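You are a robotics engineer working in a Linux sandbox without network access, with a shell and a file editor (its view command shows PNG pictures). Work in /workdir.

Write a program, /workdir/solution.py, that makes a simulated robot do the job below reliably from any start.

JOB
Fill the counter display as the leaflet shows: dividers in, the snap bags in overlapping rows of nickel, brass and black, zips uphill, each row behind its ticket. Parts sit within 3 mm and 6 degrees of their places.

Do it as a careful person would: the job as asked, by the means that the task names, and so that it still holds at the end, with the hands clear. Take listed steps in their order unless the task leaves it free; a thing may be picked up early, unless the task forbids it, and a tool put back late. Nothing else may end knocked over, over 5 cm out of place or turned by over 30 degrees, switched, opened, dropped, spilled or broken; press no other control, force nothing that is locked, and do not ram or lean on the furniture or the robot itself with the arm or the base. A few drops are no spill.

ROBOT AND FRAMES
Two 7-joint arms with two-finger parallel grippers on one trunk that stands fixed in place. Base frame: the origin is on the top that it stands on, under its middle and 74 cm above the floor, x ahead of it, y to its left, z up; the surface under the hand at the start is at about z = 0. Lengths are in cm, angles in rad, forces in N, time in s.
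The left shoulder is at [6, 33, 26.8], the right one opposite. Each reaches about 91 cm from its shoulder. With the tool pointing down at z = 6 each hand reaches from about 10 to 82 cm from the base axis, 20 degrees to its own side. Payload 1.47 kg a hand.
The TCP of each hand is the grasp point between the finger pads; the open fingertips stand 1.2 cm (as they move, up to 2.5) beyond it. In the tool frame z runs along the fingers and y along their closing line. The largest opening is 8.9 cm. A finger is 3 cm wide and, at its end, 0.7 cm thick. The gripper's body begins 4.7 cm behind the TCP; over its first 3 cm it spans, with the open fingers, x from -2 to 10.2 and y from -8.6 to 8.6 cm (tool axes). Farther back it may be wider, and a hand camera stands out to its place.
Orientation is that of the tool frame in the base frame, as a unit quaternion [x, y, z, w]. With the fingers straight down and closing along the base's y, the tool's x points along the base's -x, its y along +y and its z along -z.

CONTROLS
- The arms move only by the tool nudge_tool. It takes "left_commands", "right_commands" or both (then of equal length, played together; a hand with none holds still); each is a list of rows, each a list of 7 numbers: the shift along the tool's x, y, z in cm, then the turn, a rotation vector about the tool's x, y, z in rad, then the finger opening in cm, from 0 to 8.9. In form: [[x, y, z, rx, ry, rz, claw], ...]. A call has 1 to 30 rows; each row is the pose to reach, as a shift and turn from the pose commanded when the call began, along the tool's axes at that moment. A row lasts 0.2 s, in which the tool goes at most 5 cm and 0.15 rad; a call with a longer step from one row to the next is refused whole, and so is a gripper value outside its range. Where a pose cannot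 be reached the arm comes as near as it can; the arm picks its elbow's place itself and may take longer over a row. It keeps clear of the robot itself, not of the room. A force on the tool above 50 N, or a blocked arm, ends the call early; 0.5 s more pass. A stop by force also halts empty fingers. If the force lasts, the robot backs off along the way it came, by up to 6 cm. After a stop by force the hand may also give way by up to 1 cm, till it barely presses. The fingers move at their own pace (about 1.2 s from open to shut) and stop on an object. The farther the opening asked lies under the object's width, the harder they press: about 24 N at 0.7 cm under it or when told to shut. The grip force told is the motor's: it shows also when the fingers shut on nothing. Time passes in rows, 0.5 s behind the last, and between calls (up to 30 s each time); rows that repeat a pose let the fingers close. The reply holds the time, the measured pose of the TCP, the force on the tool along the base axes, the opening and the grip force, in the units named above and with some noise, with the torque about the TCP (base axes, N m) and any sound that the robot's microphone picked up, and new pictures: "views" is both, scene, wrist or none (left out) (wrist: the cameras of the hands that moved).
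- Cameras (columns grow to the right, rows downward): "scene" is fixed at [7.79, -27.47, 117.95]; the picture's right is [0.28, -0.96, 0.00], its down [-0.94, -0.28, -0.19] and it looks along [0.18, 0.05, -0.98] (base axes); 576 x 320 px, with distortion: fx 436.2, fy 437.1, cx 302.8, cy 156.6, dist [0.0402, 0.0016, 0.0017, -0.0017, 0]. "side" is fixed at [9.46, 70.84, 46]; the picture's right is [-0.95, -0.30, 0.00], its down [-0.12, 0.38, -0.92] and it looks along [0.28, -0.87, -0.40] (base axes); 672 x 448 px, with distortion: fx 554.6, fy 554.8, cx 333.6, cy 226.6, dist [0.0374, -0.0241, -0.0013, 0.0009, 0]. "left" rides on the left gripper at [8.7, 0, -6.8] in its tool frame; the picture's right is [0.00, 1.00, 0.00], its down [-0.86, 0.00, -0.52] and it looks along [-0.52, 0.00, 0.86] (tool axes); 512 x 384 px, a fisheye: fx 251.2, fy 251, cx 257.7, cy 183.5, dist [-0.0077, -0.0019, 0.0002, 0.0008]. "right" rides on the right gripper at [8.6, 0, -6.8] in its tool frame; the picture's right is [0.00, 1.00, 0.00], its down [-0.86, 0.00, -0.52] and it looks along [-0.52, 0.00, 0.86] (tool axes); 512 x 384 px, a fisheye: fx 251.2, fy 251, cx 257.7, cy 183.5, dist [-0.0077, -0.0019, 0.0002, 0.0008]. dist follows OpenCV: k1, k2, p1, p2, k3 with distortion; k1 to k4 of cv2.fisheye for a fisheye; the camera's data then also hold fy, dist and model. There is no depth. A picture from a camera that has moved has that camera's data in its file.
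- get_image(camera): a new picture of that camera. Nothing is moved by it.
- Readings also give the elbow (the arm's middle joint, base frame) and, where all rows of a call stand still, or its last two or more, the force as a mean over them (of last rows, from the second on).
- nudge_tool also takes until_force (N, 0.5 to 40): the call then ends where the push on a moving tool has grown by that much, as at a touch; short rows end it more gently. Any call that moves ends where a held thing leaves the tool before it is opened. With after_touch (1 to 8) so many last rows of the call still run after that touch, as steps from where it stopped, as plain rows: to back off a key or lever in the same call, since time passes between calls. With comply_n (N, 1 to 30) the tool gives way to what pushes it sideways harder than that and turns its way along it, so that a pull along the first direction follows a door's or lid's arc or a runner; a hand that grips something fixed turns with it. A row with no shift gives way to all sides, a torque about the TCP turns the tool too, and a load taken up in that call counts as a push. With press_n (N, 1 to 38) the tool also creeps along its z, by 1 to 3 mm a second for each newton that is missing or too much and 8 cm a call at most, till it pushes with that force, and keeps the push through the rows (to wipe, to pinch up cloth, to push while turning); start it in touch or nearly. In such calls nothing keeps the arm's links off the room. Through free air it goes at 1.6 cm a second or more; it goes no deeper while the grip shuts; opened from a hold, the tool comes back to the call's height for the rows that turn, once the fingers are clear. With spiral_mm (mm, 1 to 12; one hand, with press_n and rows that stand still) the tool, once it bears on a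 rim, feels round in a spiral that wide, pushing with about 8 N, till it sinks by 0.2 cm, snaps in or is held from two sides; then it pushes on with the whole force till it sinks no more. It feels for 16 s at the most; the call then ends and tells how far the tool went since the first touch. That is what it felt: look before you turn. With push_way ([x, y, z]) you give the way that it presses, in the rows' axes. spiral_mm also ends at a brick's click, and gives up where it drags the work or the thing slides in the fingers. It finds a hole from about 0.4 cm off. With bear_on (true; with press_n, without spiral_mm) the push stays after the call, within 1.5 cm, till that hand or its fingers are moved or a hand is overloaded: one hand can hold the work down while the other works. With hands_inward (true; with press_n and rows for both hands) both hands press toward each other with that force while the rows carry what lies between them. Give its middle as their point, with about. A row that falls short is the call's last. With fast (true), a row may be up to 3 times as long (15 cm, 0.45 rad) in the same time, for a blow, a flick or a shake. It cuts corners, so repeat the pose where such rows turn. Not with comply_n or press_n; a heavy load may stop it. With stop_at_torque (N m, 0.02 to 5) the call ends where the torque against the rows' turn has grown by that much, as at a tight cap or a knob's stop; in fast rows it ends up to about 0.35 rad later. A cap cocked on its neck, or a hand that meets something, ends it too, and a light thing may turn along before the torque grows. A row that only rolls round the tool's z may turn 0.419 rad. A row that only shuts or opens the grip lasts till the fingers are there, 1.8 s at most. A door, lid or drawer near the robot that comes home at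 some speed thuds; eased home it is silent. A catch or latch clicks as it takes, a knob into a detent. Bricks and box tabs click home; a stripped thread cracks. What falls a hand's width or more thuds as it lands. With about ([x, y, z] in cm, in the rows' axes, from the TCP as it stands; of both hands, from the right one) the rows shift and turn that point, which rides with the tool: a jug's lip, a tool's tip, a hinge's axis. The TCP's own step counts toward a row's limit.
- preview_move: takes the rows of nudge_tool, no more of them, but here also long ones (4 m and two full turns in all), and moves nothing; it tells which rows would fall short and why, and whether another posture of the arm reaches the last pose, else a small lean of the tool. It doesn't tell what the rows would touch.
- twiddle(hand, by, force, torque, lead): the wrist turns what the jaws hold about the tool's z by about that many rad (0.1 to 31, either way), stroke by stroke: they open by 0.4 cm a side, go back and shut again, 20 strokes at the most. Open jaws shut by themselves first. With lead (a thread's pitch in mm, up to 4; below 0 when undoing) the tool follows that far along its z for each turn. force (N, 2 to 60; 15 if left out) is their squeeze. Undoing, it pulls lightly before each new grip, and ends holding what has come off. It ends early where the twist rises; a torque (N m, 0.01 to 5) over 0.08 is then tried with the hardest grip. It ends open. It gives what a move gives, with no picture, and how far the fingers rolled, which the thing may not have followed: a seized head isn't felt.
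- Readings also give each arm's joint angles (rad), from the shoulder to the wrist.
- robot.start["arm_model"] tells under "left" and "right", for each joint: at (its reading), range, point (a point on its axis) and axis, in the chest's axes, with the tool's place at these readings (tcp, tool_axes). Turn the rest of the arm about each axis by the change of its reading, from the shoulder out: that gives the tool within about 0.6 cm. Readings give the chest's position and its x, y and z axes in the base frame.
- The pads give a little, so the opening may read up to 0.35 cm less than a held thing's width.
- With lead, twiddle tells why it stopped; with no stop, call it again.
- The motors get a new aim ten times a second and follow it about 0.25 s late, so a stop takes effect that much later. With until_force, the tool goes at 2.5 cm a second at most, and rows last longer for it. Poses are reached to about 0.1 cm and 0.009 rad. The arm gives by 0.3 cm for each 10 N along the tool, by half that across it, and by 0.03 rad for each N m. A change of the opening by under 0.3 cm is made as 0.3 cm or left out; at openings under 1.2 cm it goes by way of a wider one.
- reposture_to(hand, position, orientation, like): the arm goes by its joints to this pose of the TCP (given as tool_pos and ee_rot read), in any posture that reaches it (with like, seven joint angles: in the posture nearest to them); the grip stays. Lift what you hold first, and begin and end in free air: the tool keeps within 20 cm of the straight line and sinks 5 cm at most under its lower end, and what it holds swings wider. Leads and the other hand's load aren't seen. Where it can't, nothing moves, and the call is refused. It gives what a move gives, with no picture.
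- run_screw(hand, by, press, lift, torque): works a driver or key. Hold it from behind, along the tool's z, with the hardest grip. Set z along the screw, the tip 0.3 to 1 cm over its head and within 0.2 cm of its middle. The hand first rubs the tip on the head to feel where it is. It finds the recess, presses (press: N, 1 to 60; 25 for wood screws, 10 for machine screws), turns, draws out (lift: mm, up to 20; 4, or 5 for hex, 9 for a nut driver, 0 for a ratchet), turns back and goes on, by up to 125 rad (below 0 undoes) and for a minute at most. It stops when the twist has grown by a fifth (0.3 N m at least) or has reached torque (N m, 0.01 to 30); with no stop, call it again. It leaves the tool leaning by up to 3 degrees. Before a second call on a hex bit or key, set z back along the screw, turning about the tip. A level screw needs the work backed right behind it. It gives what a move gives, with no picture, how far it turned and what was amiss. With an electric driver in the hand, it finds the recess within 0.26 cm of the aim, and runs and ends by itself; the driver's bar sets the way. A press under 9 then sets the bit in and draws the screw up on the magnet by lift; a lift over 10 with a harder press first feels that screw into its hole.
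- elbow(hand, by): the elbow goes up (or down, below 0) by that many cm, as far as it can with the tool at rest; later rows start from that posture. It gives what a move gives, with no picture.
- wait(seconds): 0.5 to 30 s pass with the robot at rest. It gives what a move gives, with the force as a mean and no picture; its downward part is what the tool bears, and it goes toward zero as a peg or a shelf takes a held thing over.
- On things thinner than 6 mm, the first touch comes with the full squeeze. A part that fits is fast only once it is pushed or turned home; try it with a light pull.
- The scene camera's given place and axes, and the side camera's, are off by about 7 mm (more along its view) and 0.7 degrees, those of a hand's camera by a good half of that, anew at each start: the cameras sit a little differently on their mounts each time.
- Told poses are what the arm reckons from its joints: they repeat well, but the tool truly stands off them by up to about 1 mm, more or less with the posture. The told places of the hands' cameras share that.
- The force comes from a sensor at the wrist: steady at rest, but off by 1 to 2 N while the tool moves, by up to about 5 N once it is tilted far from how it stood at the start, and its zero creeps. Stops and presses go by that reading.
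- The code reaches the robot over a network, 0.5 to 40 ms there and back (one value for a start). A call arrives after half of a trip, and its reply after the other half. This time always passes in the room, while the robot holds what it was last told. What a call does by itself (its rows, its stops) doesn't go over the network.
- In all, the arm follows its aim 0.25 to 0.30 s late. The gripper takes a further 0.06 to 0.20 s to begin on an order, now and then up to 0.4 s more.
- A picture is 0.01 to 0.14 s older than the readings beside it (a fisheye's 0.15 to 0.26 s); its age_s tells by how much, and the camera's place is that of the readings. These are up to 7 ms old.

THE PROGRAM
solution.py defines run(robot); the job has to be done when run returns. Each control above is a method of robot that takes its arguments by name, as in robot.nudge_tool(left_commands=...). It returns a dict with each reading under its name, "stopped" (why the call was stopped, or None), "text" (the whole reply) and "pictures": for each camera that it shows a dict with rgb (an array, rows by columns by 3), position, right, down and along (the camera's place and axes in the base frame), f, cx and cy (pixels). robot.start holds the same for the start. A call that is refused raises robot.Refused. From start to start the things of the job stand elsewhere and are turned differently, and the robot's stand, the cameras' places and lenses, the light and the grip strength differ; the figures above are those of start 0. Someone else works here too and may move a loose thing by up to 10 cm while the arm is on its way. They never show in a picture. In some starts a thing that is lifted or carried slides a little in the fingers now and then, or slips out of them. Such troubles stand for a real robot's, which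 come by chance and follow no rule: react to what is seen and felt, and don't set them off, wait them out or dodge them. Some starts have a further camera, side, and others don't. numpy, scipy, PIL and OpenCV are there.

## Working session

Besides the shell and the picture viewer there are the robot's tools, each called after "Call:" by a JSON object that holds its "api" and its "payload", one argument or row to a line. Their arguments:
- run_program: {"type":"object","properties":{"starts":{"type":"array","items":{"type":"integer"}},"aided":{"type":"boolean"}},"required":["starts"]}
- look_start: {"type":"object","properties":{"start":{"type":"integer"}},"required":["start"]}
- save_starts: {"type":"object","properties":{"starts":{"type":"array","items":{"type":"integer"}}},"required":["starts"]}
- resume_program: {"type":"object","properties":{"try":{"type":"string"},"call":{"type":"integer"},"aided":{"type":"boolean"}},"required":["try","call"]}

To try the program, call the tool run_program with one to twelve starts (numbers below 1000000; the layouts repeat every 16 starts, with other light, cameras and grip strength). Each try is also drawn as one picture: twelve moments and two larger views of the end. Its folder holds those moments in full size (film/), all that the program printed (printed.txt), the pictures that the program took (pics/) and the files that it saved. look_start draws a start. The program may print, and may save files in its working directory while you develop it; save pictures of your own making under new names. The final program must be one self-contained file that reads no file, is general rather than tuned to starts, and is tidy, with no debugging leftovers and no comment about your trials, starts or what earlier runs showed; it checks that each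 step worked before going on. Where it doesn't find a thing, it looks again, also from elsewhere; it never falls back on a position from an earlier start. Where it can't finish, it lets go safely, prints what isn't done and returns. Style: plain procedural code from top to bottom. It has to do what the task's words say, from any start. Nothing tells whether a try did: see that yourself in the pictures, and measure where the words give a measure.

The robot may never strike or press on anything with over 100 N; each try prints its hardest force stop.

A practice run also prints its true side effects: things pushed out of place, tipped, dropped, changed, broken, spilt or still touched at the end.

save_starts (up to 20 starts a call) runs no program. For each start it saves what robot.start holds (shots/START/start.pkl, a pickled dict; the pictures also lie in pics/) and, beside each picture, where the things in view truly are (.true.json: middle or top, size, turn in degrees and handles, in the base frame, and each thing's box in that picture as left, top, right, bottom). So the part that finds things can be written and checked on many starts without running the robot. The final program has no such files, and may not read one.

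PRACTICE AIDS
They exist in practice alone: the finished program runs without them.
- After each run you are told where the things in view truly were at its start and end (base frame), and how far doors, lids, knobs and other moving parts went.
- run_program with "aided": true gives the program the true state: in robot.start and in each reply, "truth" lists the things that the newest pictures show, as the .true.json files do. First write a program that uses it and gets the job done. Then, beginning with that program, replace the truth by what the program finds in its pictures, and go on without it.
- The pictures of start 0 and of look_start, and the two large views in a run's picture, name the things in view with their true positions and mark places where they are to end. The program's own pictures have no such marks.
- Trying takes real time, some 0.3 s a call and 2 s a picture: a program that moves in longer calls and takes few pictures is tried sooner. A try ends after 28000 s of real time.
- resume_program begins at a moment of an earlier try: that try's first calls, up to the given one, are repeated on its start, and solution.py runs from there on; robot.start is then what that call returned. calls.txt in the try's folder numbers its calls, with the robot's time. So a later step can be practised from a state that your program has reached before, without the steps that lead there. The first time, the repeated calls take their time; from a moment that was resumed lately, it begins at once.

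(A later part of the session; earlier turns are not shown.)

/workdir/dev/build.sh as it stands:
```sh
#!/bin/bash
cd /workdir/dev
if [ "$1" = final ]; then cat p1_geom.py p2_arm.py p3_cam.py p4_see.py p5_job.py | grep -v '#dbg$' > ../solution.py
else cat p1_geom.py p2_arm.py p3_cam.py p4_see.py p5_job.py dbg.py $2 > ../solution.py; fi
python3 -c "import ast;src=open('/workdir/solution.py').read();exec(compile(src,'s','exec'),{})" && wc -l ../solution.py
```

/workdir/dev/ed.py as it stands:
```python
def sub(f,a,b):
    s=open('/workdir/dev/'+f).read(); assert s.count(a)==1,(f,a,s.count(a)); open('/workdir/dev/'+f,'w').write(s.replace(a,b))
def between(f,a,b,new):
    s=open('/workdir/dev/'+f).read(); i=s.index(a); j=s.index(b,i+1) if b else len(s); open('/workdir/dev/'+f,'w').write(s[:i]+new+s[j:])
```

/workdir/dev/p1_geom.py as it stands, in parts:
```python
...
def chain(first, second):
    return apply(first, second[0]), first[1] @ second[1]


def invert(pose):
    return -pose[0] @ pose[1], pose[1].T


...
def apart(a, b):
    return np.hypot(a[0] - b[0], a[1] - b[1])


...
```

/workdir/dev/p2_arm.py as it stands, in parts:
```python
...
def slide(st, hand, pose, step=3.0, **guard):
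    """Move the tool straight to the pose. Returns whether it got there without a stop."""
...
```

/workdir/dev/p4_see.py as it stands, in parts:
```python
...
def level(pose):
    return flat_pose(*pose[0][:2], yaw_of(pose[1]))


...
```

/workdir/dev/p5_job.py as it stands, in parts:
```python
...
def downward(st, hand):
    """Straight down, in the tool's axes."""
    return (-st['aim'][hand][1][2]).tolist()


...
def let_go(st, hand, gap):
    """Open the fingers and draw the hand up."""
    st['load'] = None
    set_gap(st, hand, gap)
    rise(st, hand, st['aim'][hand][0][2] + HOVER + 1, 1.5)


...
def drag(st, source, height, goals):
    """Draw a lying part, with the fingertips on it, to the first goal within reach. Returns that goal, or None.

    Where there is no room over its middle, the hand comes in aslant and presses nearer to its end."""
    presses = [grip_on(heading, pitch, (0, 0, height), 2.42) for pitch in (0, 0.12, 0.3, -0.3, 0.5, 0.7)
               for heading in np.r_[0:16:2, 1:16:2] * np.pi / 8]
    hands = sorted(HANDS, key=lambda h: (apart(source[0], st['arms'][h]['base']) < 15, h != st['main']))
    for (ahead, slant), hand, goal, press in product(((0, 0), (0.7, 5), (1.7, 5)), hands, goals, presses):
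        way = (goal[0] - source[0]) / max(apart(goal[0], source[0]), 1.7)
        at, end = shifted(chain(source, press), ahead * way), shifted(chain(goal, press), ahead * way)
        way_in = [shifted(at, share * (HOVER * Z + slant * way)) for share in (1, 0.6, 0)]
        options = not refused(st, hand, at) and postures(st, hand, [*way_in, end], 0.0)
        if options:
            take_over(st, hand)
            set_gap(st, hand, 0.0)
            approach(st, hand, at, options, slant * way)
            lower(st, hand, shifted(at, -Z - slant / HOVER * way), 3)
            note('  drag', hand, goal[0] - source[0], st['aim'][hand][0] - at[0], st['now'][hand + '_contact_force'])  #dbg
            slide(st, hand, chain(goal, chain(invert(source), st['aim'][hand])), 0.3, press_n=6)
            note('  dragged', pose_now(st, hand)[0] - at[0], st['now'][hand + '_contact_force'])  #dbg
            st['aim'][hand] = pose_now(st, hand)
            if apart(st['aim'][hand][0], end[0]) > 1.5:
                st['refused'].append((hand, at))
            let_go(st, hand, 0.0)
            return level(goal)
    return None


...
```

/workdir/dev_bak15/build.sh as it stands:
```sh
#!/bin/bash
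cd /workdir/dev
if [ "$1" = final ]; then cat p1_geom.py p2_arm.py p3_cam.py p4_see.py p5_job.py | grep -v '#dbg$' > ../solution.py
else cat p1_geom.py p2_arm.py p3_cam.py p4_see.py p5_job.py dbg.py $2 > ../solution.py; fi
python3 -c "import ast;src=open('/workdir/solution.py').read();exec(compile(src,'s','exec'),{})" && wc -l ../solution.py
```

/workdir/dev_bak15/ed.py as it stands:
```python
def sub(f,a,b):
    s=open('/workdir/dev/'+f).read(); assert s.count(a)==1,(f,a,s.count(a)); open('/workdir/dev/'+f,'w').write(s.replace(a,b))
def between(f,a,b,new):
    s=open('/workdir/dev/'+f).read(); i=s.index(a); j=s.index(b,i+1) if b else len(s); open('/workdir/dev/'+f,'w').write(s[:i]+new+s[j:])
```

```bash
cd /workdir/runs; for s in 36 31; do echo == $s; sed -n '/PLACE/,$p' 054_start$s/notes.txt | grep -v "route\|REFUSED\|lower short" | cut -c1-150 | head -24; done; grep -h "drag" 054_*/notes.txt | cut -c1-110
```

```text
== 36
[8|66] PLACE [15.30 -1.48  0.00] -170.82417416994488 to x 8.0
[9|88] PUSHED [([6.3, -2.9, 0.9], -177.0, 1), ([44.6, 19.2, 0.9], -77.0, 1), ([17.5, -46.4, 0.9], -91.0, 1)]
[10|90]   pile 0.47 [12.18 -1.98  0.00] err [-5.92 -0.61] 88.0
[11|92]   pile 0.47 [12.18 -1.98  0.00] err [-5.92 -0.61] 87.5
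[12|97] sweep [-18.46  19.44] ['0.44 (13,-2)', '0.43 (9,-2)']
[13|102]   pile 0.53 [12.18 -1.98  0.00] err [-5.92 -0.61] 89.0
[14|114]   pile 0.24 [ 6.23 -2.51  0.00] err [ 0.04 -0.39] 1.5
[14|114]   flap 0.053 -0.000 shine 0.57
[15|128]   pile 0.49 [12.25 -2.37  0.00] err [-5.97 -0.22] -87.0
[16|130]   pile 0.49 [12.31 -2.37  0.00] err [-6.03 -0.21] -86.0
[17|132]   pile 0.49 [12.29 -2.32  0.00] err [-6.01 -0.27] -86.0
[17|132] GAVE UP no black bag can be found and brought to its place
== 31
[8|56] PLACE [14.70  1.33  0.00] -41.029551088111845 to x 8.8557991911022
[9|77] PUSHED [([8.6, 1.5, 0.9], -35.0, 1), ([27.6, 16.0, 0.9], 121.0, 1), ([19.6, -48.9, 0.9], -85.0, 1)]
[10|79]   pile 0.32 [7.99 0.72 0.00] err [-0.05 -0.99] 18.5
[11|92]   pile 0.58 [8.51 0.57 0.00] err [ 0.46 -0.81] -4.5
[11|92]   flap -0.004 0.093 shine 0.55
[11|114]   drag right [ 6.01 -2.49  0.00] [-0.01  0.07 -0.04] [0.2, -0.1, 0.6]
[11|119]   dragged [ 4.60 -2.29 -1.66] [-8.4, 3.2, 15.2]
[12|126]   pile 0.55 [7.95 0.68 0.00] err [-0.08 -1.05] -2.0
[13|139]   pile 0.56 [8.38 0.41 0.00] err [ 0.43 -1.02] -3.0
[13|139]   flap -0.002 0.080 shine 0.46
[13|158]   drag right [ 6.01 -2.49  0.00] [-0.20  0.11 -0.35] [0.3, 0.4, 0.0]
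[13|163]   dragged [ 4.82 -1.48 -1.66] [-7.9, 2.6, 14.7]
[14|170]   pile 0.73 [ 13.22 -11.32   0.00] err [11.33 -8.18] -90.0
[15|172]   pile 0.48 [28.14 16.25  0.00] err [-0.06 -0.59] -2.5
[16|175]   pile 0.70 [28.37 16.49  0.00] err [ 0.02 -0.91] -0.5
[16|175]   flap 0.071 -0.005 shine 0.39
[16|175] black bag at [28.37 16.49  0.00] plan right [-0.00 -0.19 -0.98] [ 1.18  0.30  0.00  2.09 -0.20  0.61  0.80]
[17|183]   pile 0.73 [28.53 16.41  0.00] err [-0.13 -1.01] 0.5
[17|190]   gripped 4.75 21.0 [0.2, -0.3, 3.0]
[18|196]   display 1.00 2 [ 36.50 -20.22   0.06] 14.43
[19|205]   display 1.00 2 [ 36.51 -20.23   0.04] 14.43
[19|205]   misfit 0.77 [0.05 0.60 0.00] 1.0 0.65
[19|205]   TRUE [8.19 6.57 3.20] yaw 1 tilt 22
[19|205] RECOVERED black bag 2
[13|116]   drag right [0.00 6.50 0.00] [-0.01 -0.48 -0.64] [-0.2, -0.4, -0.1]
[13|121]   dragged [-0.56  5.78 -1.43] [0.3, -2.6, 8.0]
[14|140]   drag right [2.49 6.01 0.00] [-0.00  0.02 -0.01] [0.1, -0.5, 0.9]
[14|145]   dragged [ 2.04  5.76 -0.12] [-0.8, -4.7, 14.4]
[11|114]   drag right [ 6.01 -2.49  0.00] [-0.01  0.07 -0.04] [0.2, -0.1, 0.6]
[11|119]   dragged [ 4.60 -2.29 -1.66] [-8.4, 3.2, 15.2]
[13|158]   drag right [ 6.01 -2.49  0.00] [-0.20  0.11 -0.35] [0.3, 0.4, 0.0]
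[13|163]   dragged [ 4.82 -1.48 -1.66] [-7.9, 2.6, 14.7]
[12|130]   drag right [6.01 2.49 0.00] [-0.25 -0.08 -0.52] [-0.7, 0.2, 0.6]
[12|135]   dragged [ 5.23  2.92 -1.44] [-3.9, -0.5, 9.1]
[13|153]   drag right [ 6.01 -2.49  0.00] [ 0.01  0.00 -0.00] [0.4, 0.1, 1.4]
[13|158]   dragged [ 5.98 -2.31 -0.07] [-2.0, 0.8, 6.5]
[13|132]   drag right [0.00 6.50 0.00] [-0.00 -0.67 -1.00] [0.1, 0.0, 0.1]
[13|137]   dragged [-0.75  5.13 -1.68] [0.9, -7.5, 13.2]
[12|132]   drag right [-0.00 -6.50  0.00] [-0.06 -0.03 -0.06] [0.2, 0.6, 0.0]
[12|137]   dragged [-1.23 -4.94 -1.70] [0.0, 6.9, 12.3]
[17|185]   drag right [6.50 0.00 0.00] [-0.09 -0.11 -0.01] [-0.3, 0.4, 1.3]
[17|190]   dragged [ 6.09 -0.00 -0.12] [-1.3, 0.5, 14.7]
```

```bash
cd /workdir/dev; cat > e44.py <<'E'
from ed import *
f='p5_job.py'
sub(f,'''            slide(st, hand, chain(goal, chain(invert(source), st['aim'][hand])), 0.3, press_n=6)
''','''            end = chain(goal, chain(invert(source), st['aim'][hand]))
            slide(st, hand, end, 0.3, press_n=6, push_way=downward(st, hand))
''')
E
python e44.py; ./build.sh dev x_ov.py
```

```text
2076 ../solution.py
```

Call:
{"api": "run_program", "payload": {
  "starts": [22,45,62,31],
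  "aided": true
}}

```text
start 22: the program ran to its end; ended at 159 s after 98 calls; force stops 0; side effects: none; picture: runs/055_start22/film.png
truly, at the start (base frame, cm): counter display middle [32.9, -18.0, 2.3], turned -89.0 degrees; nickel snap bag middle [12.1, -11.5, 0.9], turned -72.0 degrees; nickel snap bag middle [48.7, 1.6, 0.9], turned -103.0 degrees; nickel snap bag middle [16.7, -58.6, 0.9], turned -109.0 degrees; brass snap bag middle [12.7, 14.5, 0.9], turned 160.0 degrees; brass snap bag middle [36.4, 4.3, 0.9], turned -95.0 degrees; brass snap bag middle [17.5, -37.6, 0.9], turned 161.0 degrees; black snap bag middle [13.3, 3.2, 0.9], turned -85.0 degrees; black snap bag middle [28.0, 19.9, 0.9], turned -95.0 degrees; black snap bag middle [17.0, -48.2, 0.9], turned -105.0 degrees; row divider middle [42.6, -48.2, 2.7], turned -12.0 degrees; row divider middle [46.1, -48.9, 2.7], turned -12.0 degrees; nickel ticket middle [32.4, -56.8, 2.2], turned -90.0 degrees; brass ticket middle [32.5, -41.2, 2.2], turned -90.0 degrees; black ticket middle [32.4, -49.0, 2.2], turned -90.0 degrees; white snap cap middle [27.8, -72.6, 0.9], turned -90.0 degrees
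truly, at the end (base frame, cm): counter display middle [32.9, -18.0, 2.3], turned -89.0 degrees; nickel snap bag middle [12.1, -11.5, 0.9], turned -72.0 degrees; nickel snap bag middle [48.7, 1.6, 0.9], turned -103.0 degrees; nickel snap bag middle [16.7, -58.6, 0.9], turned -109.0 degrees; brass snap bag middle [12.7, 14.5, 0.9], turned 160.0 degrees; brass snap bag middle [36.4, 4.3, 0.9], turned -95.0 degrees; brass snap bag middle [17.5, -37.6, 0.9], turned 161.0 degrees; black snap bag middle [39.5, -26.1, 3.2], turned -89.0 degrees; black snap bag middle [28.0, 19.9, 0.9], turned -95.0 degrees; black snap bag middle [17.0, -48.2, 0.9], turned -105.0 degrees; row divider middle [42.6, -48.2, 2.7], turned -12.0 degrees; row divider middle [46.1, -48.9, 2.7], turned -12.0 degrees; nickel ticket middle [32.4, -56.8, 2.2], turned -90.0 degrees; brass ticket middle [32.5, -41.2, 2.2], turned -90.0 degrees; black ticket middle [32.4, -49.0, 2.2], turned -90.0 degrees; counter display leaflet middle [63.5, -25.5, 13.3], turned -91.0 degrees
real 205 s, 18 pictures, 1 done

start 45: the program ran to its end; ended at 143 s after 81 calls; force stops 0; side effects: none; picture: runs/055_start45/film.png
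truly, at the start (base frame, cm): counter display middle [26.7, -21.3, 2.3], turned -95.0 degrees; nickel snap bag middle [22.8, -1.0, 0.9], turned -108.0 degrees; nickel snap bag middle [44.9, 9.7, 0.9], turned -84.0 degrees; nickel snap bag middle [13.3, -57.6, 0.9], turned -110.0 degrees; brass snap bag middle [23.8, 17.5, 0.9], turned -121.0 degrees; brass snap bag middle [34.4, 2.2, 0.9], turned 173.0 degrees; brass snap bag middle [20.5, -39.5, 0.9], turned -82.0 degrees; black snap bag middle [11.0, 5.5, 0.9], turned -76.0 degrees; black snap bag middle [40.2, 17.8, 0.9], turned -90.0 degrees; black snap bag middle [20.2, -47.6, 0.9], turned -86.0 degrees; row divider middle [40.7, -49.1, 2.7], turned -5.0 degrees; row divider middle [44.3, -49.4, 2.7], turned -5.0 degrees; nickel ticket middle [33.5, -55.8, 2.2], turned -90.0 degrees; brass ticket middle [33.5, -40.2, 2.2], turned -90.0 degrees; black ticket middle [33.5, -48.0, 2.2], turned -90.0 degrees; counter display leaflet middle [62.9, -26.7, 13.3], turned -97.0 degrees
truly, at the end (base frame, cm): counter display middle [26.7, -21.3, 2.3], turned -95.0 degrees; nickel snap bag middle [23.8, -1.1, 0.9], turned -106.0 degrees; nickel snap bag middle [44.9, 9.7, 0.9], turned -84.0 degrees; nickel snap bag middle [13.3, -57.6, 0.9], turned -110.0 degrees; brass snap bag middle [23.8, 17.5, 0.9], turned -121.0 degrees; brass snap bag middle [34.4, 2.2, 0.9], turned 173.0 degrees; brass snap bag middle [20.5, -39.5, 0.9], turned -82.0 degrees; black snap bag middle [8.2, 1.1, 0.9], turned -35.0 degrees; black snap bag middle [40.2, 17.8, 0.9], turned -90.0 degrees; black snap bag middle [20.2, -47.6, 0.9], turned -86.0 degrees; row divider middle [40.7, -49.1, 2.7], turned -5.0 degrees; row divider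 middle [44.3, -49.4, 2.7], turned -5.0 degrees; nickel ticket middle [33.5, -55.8, 2.2], turned -90.0 degrees; brass ticket middle [33.5, -40.2, 2.2], turned -90.0 degrees; black ticket middle [33.5, -48.0, 2.2], turned -90.0 degrees; cloth fence middle [14.5, 83.0, 0.5], turned -90.0 degrees
real 177 s, 15 pictures, 0 done

start 62: the program ran to its end; ended at 192 s after 109 calls; force stops 0; side effects: none; picture: runs/055_start62/film.png
truly, at the start (base frame, cm): counter display middle [29.9, -20.6, 2.3], turned -86.0 degrees; nickel snap bag middle [25.5, -0.7, 0.9], turned -37.0 degrees; nickel snap bag middle [36.8, 7.9, 0.9], turned -82.0 degrees; nickel snap bag middle [24.1, -58.1, 0.9], turned -108.0 degrees; brass snap bag middle [12.2, 5.5, 0.9], turned -70.0 degrees; brass snap bag middle [36.9, -2.2, 0.9], turned -81.0 degrees; brass snap bag middle [24.4, -40.1, 0.9], turned -84.0 degrees; black snap bag middle [24.8, 11.8, 0.9], turned -90.0 degrees; black snap bag middle [45.0, 19.4, 0.9], turned -87.0 degrees; black snap bag middle [22.7, -49.0, 0.9], turned -99.0 degrees; row divider middle [41.4, -50.1, 2.7], turned -2.0 degrees; row divider middle [45.0, -50.2, 2.7], turned -2.0 degrees; nickel ticket middle [33.6, -55.6, 2.2], turned -95.0 degrees; brass ticket middle [34.9, -40.1, 2.2], turned -95.0 degrees; black ticket middle [34.3, -47.9, 2.2], turned -95.0 degrees; counter display leaflet middle [62.9, -18.2, 13.3], turned -80.0 degrees
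truly, at the end (base frame, cm): counter display middle [29.9, -20.6, 2.3], turned -86.0 degrees; nickel snap bag middle [25.5, -0.7, 0.9], turned -38.0 degrees; nickel snap bag middle [36.8, 7.9, 0.9], turned -82.0 degrees; nickel snap bag middle [24.1, -58.1, 0.9], turned -108.0 degrees; brass snap bag middle [36.4, -20.0, 3.2], turned -86.0 degrees; brass snap bag middle [36.9, -2.2, 0.9], turned -81.0 degrees; brass snap bag middle [24.4, -40.1, 0.9], turned -84.0 degrees; black snap bag middle [24.8, 11.8, 0.9], turned -90.0 degrees; black snap bag middle [45.0, 19.4, 0.9], turned -87.0 degrees; black snap bag middle [22.7, -49.0, 0.9], turned -99.0 degrees; row divider middle [41.4, -50.1, 2.7], turned -2.0 degrees; row divider middle [45.0, -50.2, 2.7], turned -2.0 degrees; nickel ticket middle [33.6, -55.6, 2.2], turned -95.0 degrees; brass ticket middle [34.9, -40.1, 2.2], turned -95.0 degrees; black ticket middle [34.3, -47.9, 2.2], turned -95.0 degrees; counter display leaflet middle [62.9, -18.2, 13.3], turned -80.0 degrees
real 236 s, 18 pictures, 1 done

start 31: the program ran to its end; ended at 138 s after 82 calls; force stops 0; side effects: none; picture: runs/055_start31/film.png
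truly, at the start (base frame, cm): counter display middle [36.6, -20.2, 2.3], turned 15.0 degrees; nickel snap bag middle [12.4, -10.8, 0.9], turned 56.0 degrees; nickel snap bag middle [46.9, 9.4, 0.9], turned -81.0 degrees; nickel snap bag middle [20.0, -57.3, 0.9], turned -75.0 degrees; brass snap bag middle [15.5, 16.8, 0.9], turned -96.0 degrees; brass snap bag middle [27.2, -1.1, 0.9], turned -80.0 degrees; brass snap bag middle [24.8, -41.4, 0.9], turned -89.0 degrees; black snap bag middle [15.0, 4.4, 0.9], turned -56.0 degrees; black snap bag middle [27.6, 16.0, 0.9], turned 121.0 degrees; black snap bag middle [19.6, -48.9, 0.9], turned -85.0 degrees; row divider middle [40.4, -47.5, 2.7], turned -6.0 degrees; row divider middle [44.0, -47.9, 2.7], turned -6.0 degrees; nickel ticket middle [33.5, -55.8, 2.2], turned -90.0 degrees; brass ticket middle [33.5, -40.2, 2.2], turned -90.0 degrees; black ticket middle [33.5, -48.0, 2.2], turned -90.0 degrees; counter display leaflet middle [65.8, -16.5, 13.3], turned -95.0 degrees
truly, at the end (base frame, cm): counter display middle [36.6, -20.2, 2.3], turned 15.0 degrees; nickel snap bag middle [12.4, -10.8, 0.9], turned 56.0 degrees; nickel snap bag middle [46.9, 9.4, 0.9], turned -81.0 degrees; nickel snap bag middle [20.0, -57.3, 0.9], turned -75.0 degrees; brass snap bag middle [15.5, 16.8, 0.9], turned -96.0 degrees; brass snap bag middle [27.2, -1.1, 0.9], turned -80.0 degrees; brass snap bag middle [24.8, -41.4, 0.9], turned -89.0 degrees; black snap bag middle [7.9, 1.3, 0.9], turned -41.0 degrees; black snap bag middle [27.6, 16.0, 0.9], turned 121.0 degrees; black snap bag middle [19.6, -48.9, 0.9], turned -85.0 degrees; row divider middle [40.4, -47.5, 2.7], turned -6.0 degrees; row divider middle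 [44.0, -47.9, 2.7], turned -6.0 degrees; nickel ticket middle [33.5, -55.8, 2.2], turned -90.0 degrees; brass ticket middle [33.5, -40.2, 2.2], turned -90.0 degrees; black ticket middle [33.5, -48.0, 2.2], turned -90.0 degrees; cloth fence middle [14.5, 83.0, 0.5], turned -90.0 degrees
real 172 s, 15 pictures, 0 done
```

```bash
cd /workdir/runs; for s in 45 31; do echo == $s; sed -n '/PLACE/,$p' 055_start$s/notes.txt | grep -v "route\|REFUSED\|lower short" | cut -c1-150 | head -24; done; grep -h "drag" 055_*/notes.txt | cut -c1-110; ls 055_start31/pics | grep png | tail -5;  ls 055_start45/pics | grep png | tail -5
```

```text
== 45
[8|69] PLACE [15.30 -1.11  0.00] -30.185470460741033 to x 8.670767652064907
[9|91] PUSHED [([8.1, 1.2, 0.9], -34.0, 1), ([40.2, 17.8, 0.9], -90.0, 1), ([20.2, -47.6, 0.9], -86.0, 1)]
[12|100] sweep [-17.71  21.29] ['0.84 (8,1)', '0.68 (23,-1)']
[13|112]   pile 0.57 [7.94 0.83 0.00] err [ 0.08 -0.40] -2.0
[13|112]   flap -0.003 0.088 shine 0.51
[13|131]   drag right [ 6.01 -2.49  0.00] [-0.06  0.10 -0.09] [0.0, -0.1, 0.0]
[13|136]   dragged [ 5.93 -2.38 -1.67] [-3.4, 1.2, 6.3]
[14|144] GAVE UP no black bag can be found and brought to its place
== 31
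[8|60] PLACE [14.70  1.33  0.00] -41.029551088111845 to x 8.8557991911022
[9|82] PUSHED [([8.3, 1.5, 0.9], -43.0, 1), ([27.6, 16.0, 0.9], 121.0, 1), ([19.6, -48.9, 0.9], -85.0, 1)]
[10|84]   pile 0.73 [ 13.15 -11.34   0.00] err [12.30 -6.09] -80.0
[11|86]   pile 0.72 [ 13.18 -11.30   0.00] err [12.30 -6.04] -80.0
[12|91] sweep [-27.56  20.14] ['0.82 (8,1)', '0.60 (13,-11)']
[13|103]   pile 0.50 [8.06 0.80 0.00] err [ 0.30 -0.68] -3.5
[13|103]   flap -0.006 0.093 shine 0.53
[13|125]   drag right [ 6.01 -2.49  0.00] [ 0.07  0.13 -0.14] [0.0, 0.3, 0.0]
[13|130]   dragged [ 6.00 -2.36 -1.68] [-3.8, 1.4, 6.7]
[14|138]   pile 0.73 [ 13.17 -11.34   0.00] err [12.27 -6.08] -82.0
[14|138] GAVE UP no black bag can be found and brought to its place
[13|117]   drag right [2.49 6.01 0.00] [-0.12 -0.42 -0.66] [-0.1, -0.2, -0.1]
[13|122]   dragged [ 2.35  5.61 -1.54] [-1.1, -1.6, 5.6]
[13|125]   drag right [ 6.01 -2.49  0.00] [ 0.07  0.13 -0.14] [0.0, 0.3, 0.0]
[13|130]   dragged [ 6.00 -2.36 -1.68] [-3.8, 1.4, 6.7]
[13|131]   drag right [ 6.01 -2.49  0.00] [-0.06  0.10 -0.09] [0.0, -0.1, 0.0]
[13|136]   dragged [ 5.93 -2.38 -1.67] [-3.4, 1.2, 6.3]
[12|132]   drag right [6.50 0.00 0.00] [-0.41 -0.02 -0.67] [0.1, 0.3, 0.6]
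[12|137]   dragged [ 6.14  0.09 -1.36] [-2.1, 0.4, 6.2]
[13|156]   drag right [6.01 2.49 0.00] [0.04 0.05 0.03] [0.1, 0.5, -0.1]
[13|161]   dragged [ 6.02  2.51 -0.05] [-1.9, 0.2, 5.9]
069_right.png
072_right.png
076_right.png
084_left.png
102_right.png
069_right.png
072_right.png
076_right.png
084_left.png
101_right.png
```

```bash
cd /workdir/dev; cat > e45.py <<'E'
from ed import *
f='p5_job.py'
sub(f,'''            if apart(st['aim'][hand][0], end[0]) > 1.5:
                st['refused'].append((hand, at))
            let_go(st, hand, 0.0)
            return level(goal)
''','''            lost = apart(st['aim'][hand][0], end[0]) > 1.5 or st['aim'][hand][0][2] < at[0][2] - 1.3
            if lost:
                st['refused'].append((hand, at))
            let_go(st, hand, 0.0)
            return level(source if lost else goal)
''')
sub(f,'''    """Draw a lying part, with the fingertips on it, to the first goal within reach. Returns that goal, or None.
''','''    """Draw a lying part, with the fingertips on it, to the first goal within reach. Returns its likely pose, or None.
''')
E
python e45.py; ./build.sh dev x_ov.py
```

```text
2077 ../solution.py
```

Call:
{"api": "run_program", "payload": {
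  "starts": [45,31],
  "aided": true
}}

```text
start 45: the program ran to its end; ended at 228 s after 127 calls; force stops 0; side effects: none; picture: runs/056_start45/film.png
truly, at the start (base frame, cm): counter display middle [26.7, -21.3, 2.3], turned -95.0 degrees; nickel snap bag middle [22.8, -1.0, 0.9], turned -108.0 degrees; nickel snap bag middle [44.9, 9.7, 0.9], turned -84.0 degrees; nickel snap bag middle [13.3, -57.6, 0.9], turned -110.0 degrees; brass snap bag middle [23.8, 17.5, 0.9], turned -121.0 degrees; brass snap bag middle [34.4, 2.2, 0.9], turned 173.0 degrees; brass snap bag middle [20.5, -39.5, 0.9], turned -82.0 degrees; black snap bag middle [11.0, 5.5, 0.9], turned -76.0 degrees; black snap bag middle [40.2, 17.8, 0.9], turned -90.0 degrees; black snap bag middle [20.2, -47.6, 0.9], turned -86.0 degrees; row divider middle [40.7, -49.1, 2.7], turned -5.0 degrees; row divider middle [44.3, -49.4, 2.7], turned -5.0 degrees; nickel ticket middle [33.5, -55.8, 2.2], turned -90.0 degrees; brass ticket middle [33.5, -40.2, 2.2], turned -90.0 degrees; black ticket middle [33.5, -48.0, 2.2], turned -90.0 degrees; counter display leaflet middle [62.9, -26.7, 13.3], turned -97.0 degrees
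truly, at the end (base frame, cm): counter display middle [26.7, -21.3, 2.3], turned -95.0 degrees; nickel snap bag middle [23.7, -1.2, 0.9], turned -106.0 degrees; nickel snap bag middle [44.9, 9.7, 0.9], turned -84.0 degrees; nickel snap bag middle [13.3, -57.6, 0.9], turned -110.0 degrees; brass snap bag middle [23.8, 17.5, 0.9], turned -121.0 degrees; brass snap bag middle [34.4, 2.2, 0.9], turned 173.0 degrees; brass snap bag middle [20.5, -39.5, 0.9], turned -82.0 degrees; black snap bag middle [32.6, -30.0, 3.2], turned -94.0 degrees; black snap bag middle [40.2, 17.8, 0.9], turned -90.0 degrees; black snap bag middle [20.2, -47.6, 0.9], turned -86.0 degrees; row divider middle [40.7, -49.1, 2.7], turned -5.0 degrees; row divider middle [44.3, -49.4, 2.7], turned -5.0 degrees; nickel ticket middle [33.5, -55.8, 2.2], turned -90.0 degrees; brass ticket middle [33.5, -40.2, 2.2], turned -90.0 degrees; black ticket middle [33.5, -48.0, 2.2], turned -90.0 degrees; ticket rest middle [33.5, -48.0, 0.8], turned -90.0 degrees
real 301 s, 19 pictures, 1 done

start 31: the program ran to its end; ended at 276 s after 153 calls; force stops 0; side effects: none; picture: runs/056_start31/film.png
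truly, at the start (base frame, cm): counter display middle [36.6, -20.2, 2.3], turned 15.0 degrees; nickel snap bag middle [12.4, -10.8, 0.9], turned 56.0 degrees; nickel snap bag middle [46.9, 9.4, 0.9], turned -81.0 degrees; nickel snap bag middle [20.0, -57.3, 0.9], turned -75.0 degrees; brass snap bag middle [15.5, 16.8, 0.9], turned -96.0 degrees; brass snap bag middle [27.2, -1.1, 0.9], turned -80.0 degrees; brass snap bag middle [24.8, -41.4, 0.9], turned -89.0 degrees; black snap bag middle [15.0, 4.4, 0.9], turned -56.0 degrees; black snap bag middle [27.6, 16.0, 0.9], turned 121.0 degrees; black snap bag middle [19.6, -48.9, 0.9], turned -85.0 degrees; row divider middle [40.4, -47.5, 2.7], turned -6.0 degrees; row divider middle [44.0, -47.9, 2.7], turned -6.0 degrees; nickel ticket middle [33.5, -55.8, 2.2], turned -90.0 degrees; brass ticket middle [33.5, -40.2, 2.2], turned -90.0 degrees; black ticket middle [33.5, -48.0, 2.2], turned -90.0 degrees; counter display leaflet middle [65.8, -16.5, 13.3], turned -95.0 degrees
truly, at the end (base frame, cm): counter display middle [36.6, -20.2, 2.3], turned 15.0 degrees; nickel snap bag middle [12.4, -10.8, 0.9], turned 56.0 degrees; nickel snap bag middle [46.9, 9.4, 0.9], turned -81.0 degrees; nickel snap bag middle [20.0, -57.3, 0.9], turned -75.0 degrees; brass snap bag middle [15.5, 16.8, 0.9], turned -96.0 degrees; brass snap bag middle [27.8, -1.4, 0.9], turned -79.0 degrees; brass snap bag middle [24.8, -41.4, 0.9], turned -89.0 degrees; black snap bag middle [42.9, -11.8, 3.2], turned 15.0 degrees; black snap bag middle [27.6, 16.0, 0.9], turned 121.0 degrees; black snap bag middle [19.6, -48.9, 0.9], turned -85.0 degrees; row divider middle [40.4, -47.5, 2.7], turned -6.0 degrees; row divider middle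 [44.0, -47.9, 2.7], turned -6.0 degrees; nickel ticket middle [33.5, -55.8, 2.2], turned -90.0 degrees; brass ticket middle [33.5, -40.2, 2.2], turned -90.0 degrees; black ticket middle [33.5, -48.0, 2.2], turned -90.0 degrees; counter display leaflet middle [65.8, -16.5, 13.3], turned -95.0 degrees
real 377 s, 20 pictures, 1 done
```

```bash
cd /workdir/dev; ./build.sh final; python lint.py; awk 'length>120' ../solution.py | wc -l; grep -n "dbg\|note(\|truth\|open(" ../solution.py | head; python -m py_compile ../solution.py && cp ../solution.py ../final_v3.py; cp -r ../dev ../dev_bak16
cat chk.py
```

```text
1912 ../solution.py
once: ['fall short', 'arm_model', 'point', '_finger_gap', 'text', "robot's body", ' ticket', ' bag', 'two sides', 'the fallen ', ' is out of reach', 'no ', 'chest position', 'axis', 'tcp', 'at', '_joint angles', 'position', 'model', 'soft_l1', ' has fallen over', ' over', 'Not finished:', 'Not in place:', 'chest axes', '_tool_pos', 'fy', 'cx', 'cy', ', ', '_ee_rot', 'down', 'along', 'tool_axes']
undefined: set()
0
import sys,numpy as np
from scipy.optimize import least_squares
# line: start | display x y yaw | 9 bags (nickel, brass, black) x y | 2 dividers | 3 tickets
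for l in sys.stdin:
    if not l.strip(): continue
    v=[float(x) for x in l.replace('|',' ').replace(',',' ').split()]; s=int(v[0]); D=np.array(v[1:4]); P=np.array(v[4:]).reshape(-1,2)
    def loc(d):
        a=np.radians(d[2]); R=np.array([[np.cos(a),-np.sin(a)],[np.sin(a),np.cos(a)]]); return (P-d[:2])@R
    L=loc(D); T=[]
    for i,p in enumerate(L):
        if i<9: T.append([(-8.25,0,8.25)[i//3],min((6.55,.75,-5.05),key=lambda y:abs(y-p[1]))])
        elif i<11: T.append([4.136*np.sign(p[0]),.9])
        else: T.append([(-8.25,0,8.25)[i-11],-10.6])
    T=np.array(T); assert len({tuple(t) for t in T})==14
    # the display's pose is only told to 0.1 cm / 1 degree: refine within that rounding from the slotted parts
    d=least_squares(lambda d:(loc(d)-T)[9:].ravel(),D,bounds=(D-[.05,.05,.5],D+[.05,.05,.5])).x
    e=np.linalg.norm(loc(d)-T,axis=1); print(s,'bags %.2f dividers %.2f tickets %.2f'%(e[:9].max(),e[9:11].max(),e[11:].max()),'worst',(loc(d)-T)[e.argmax()].round(2),e.argmax())
```

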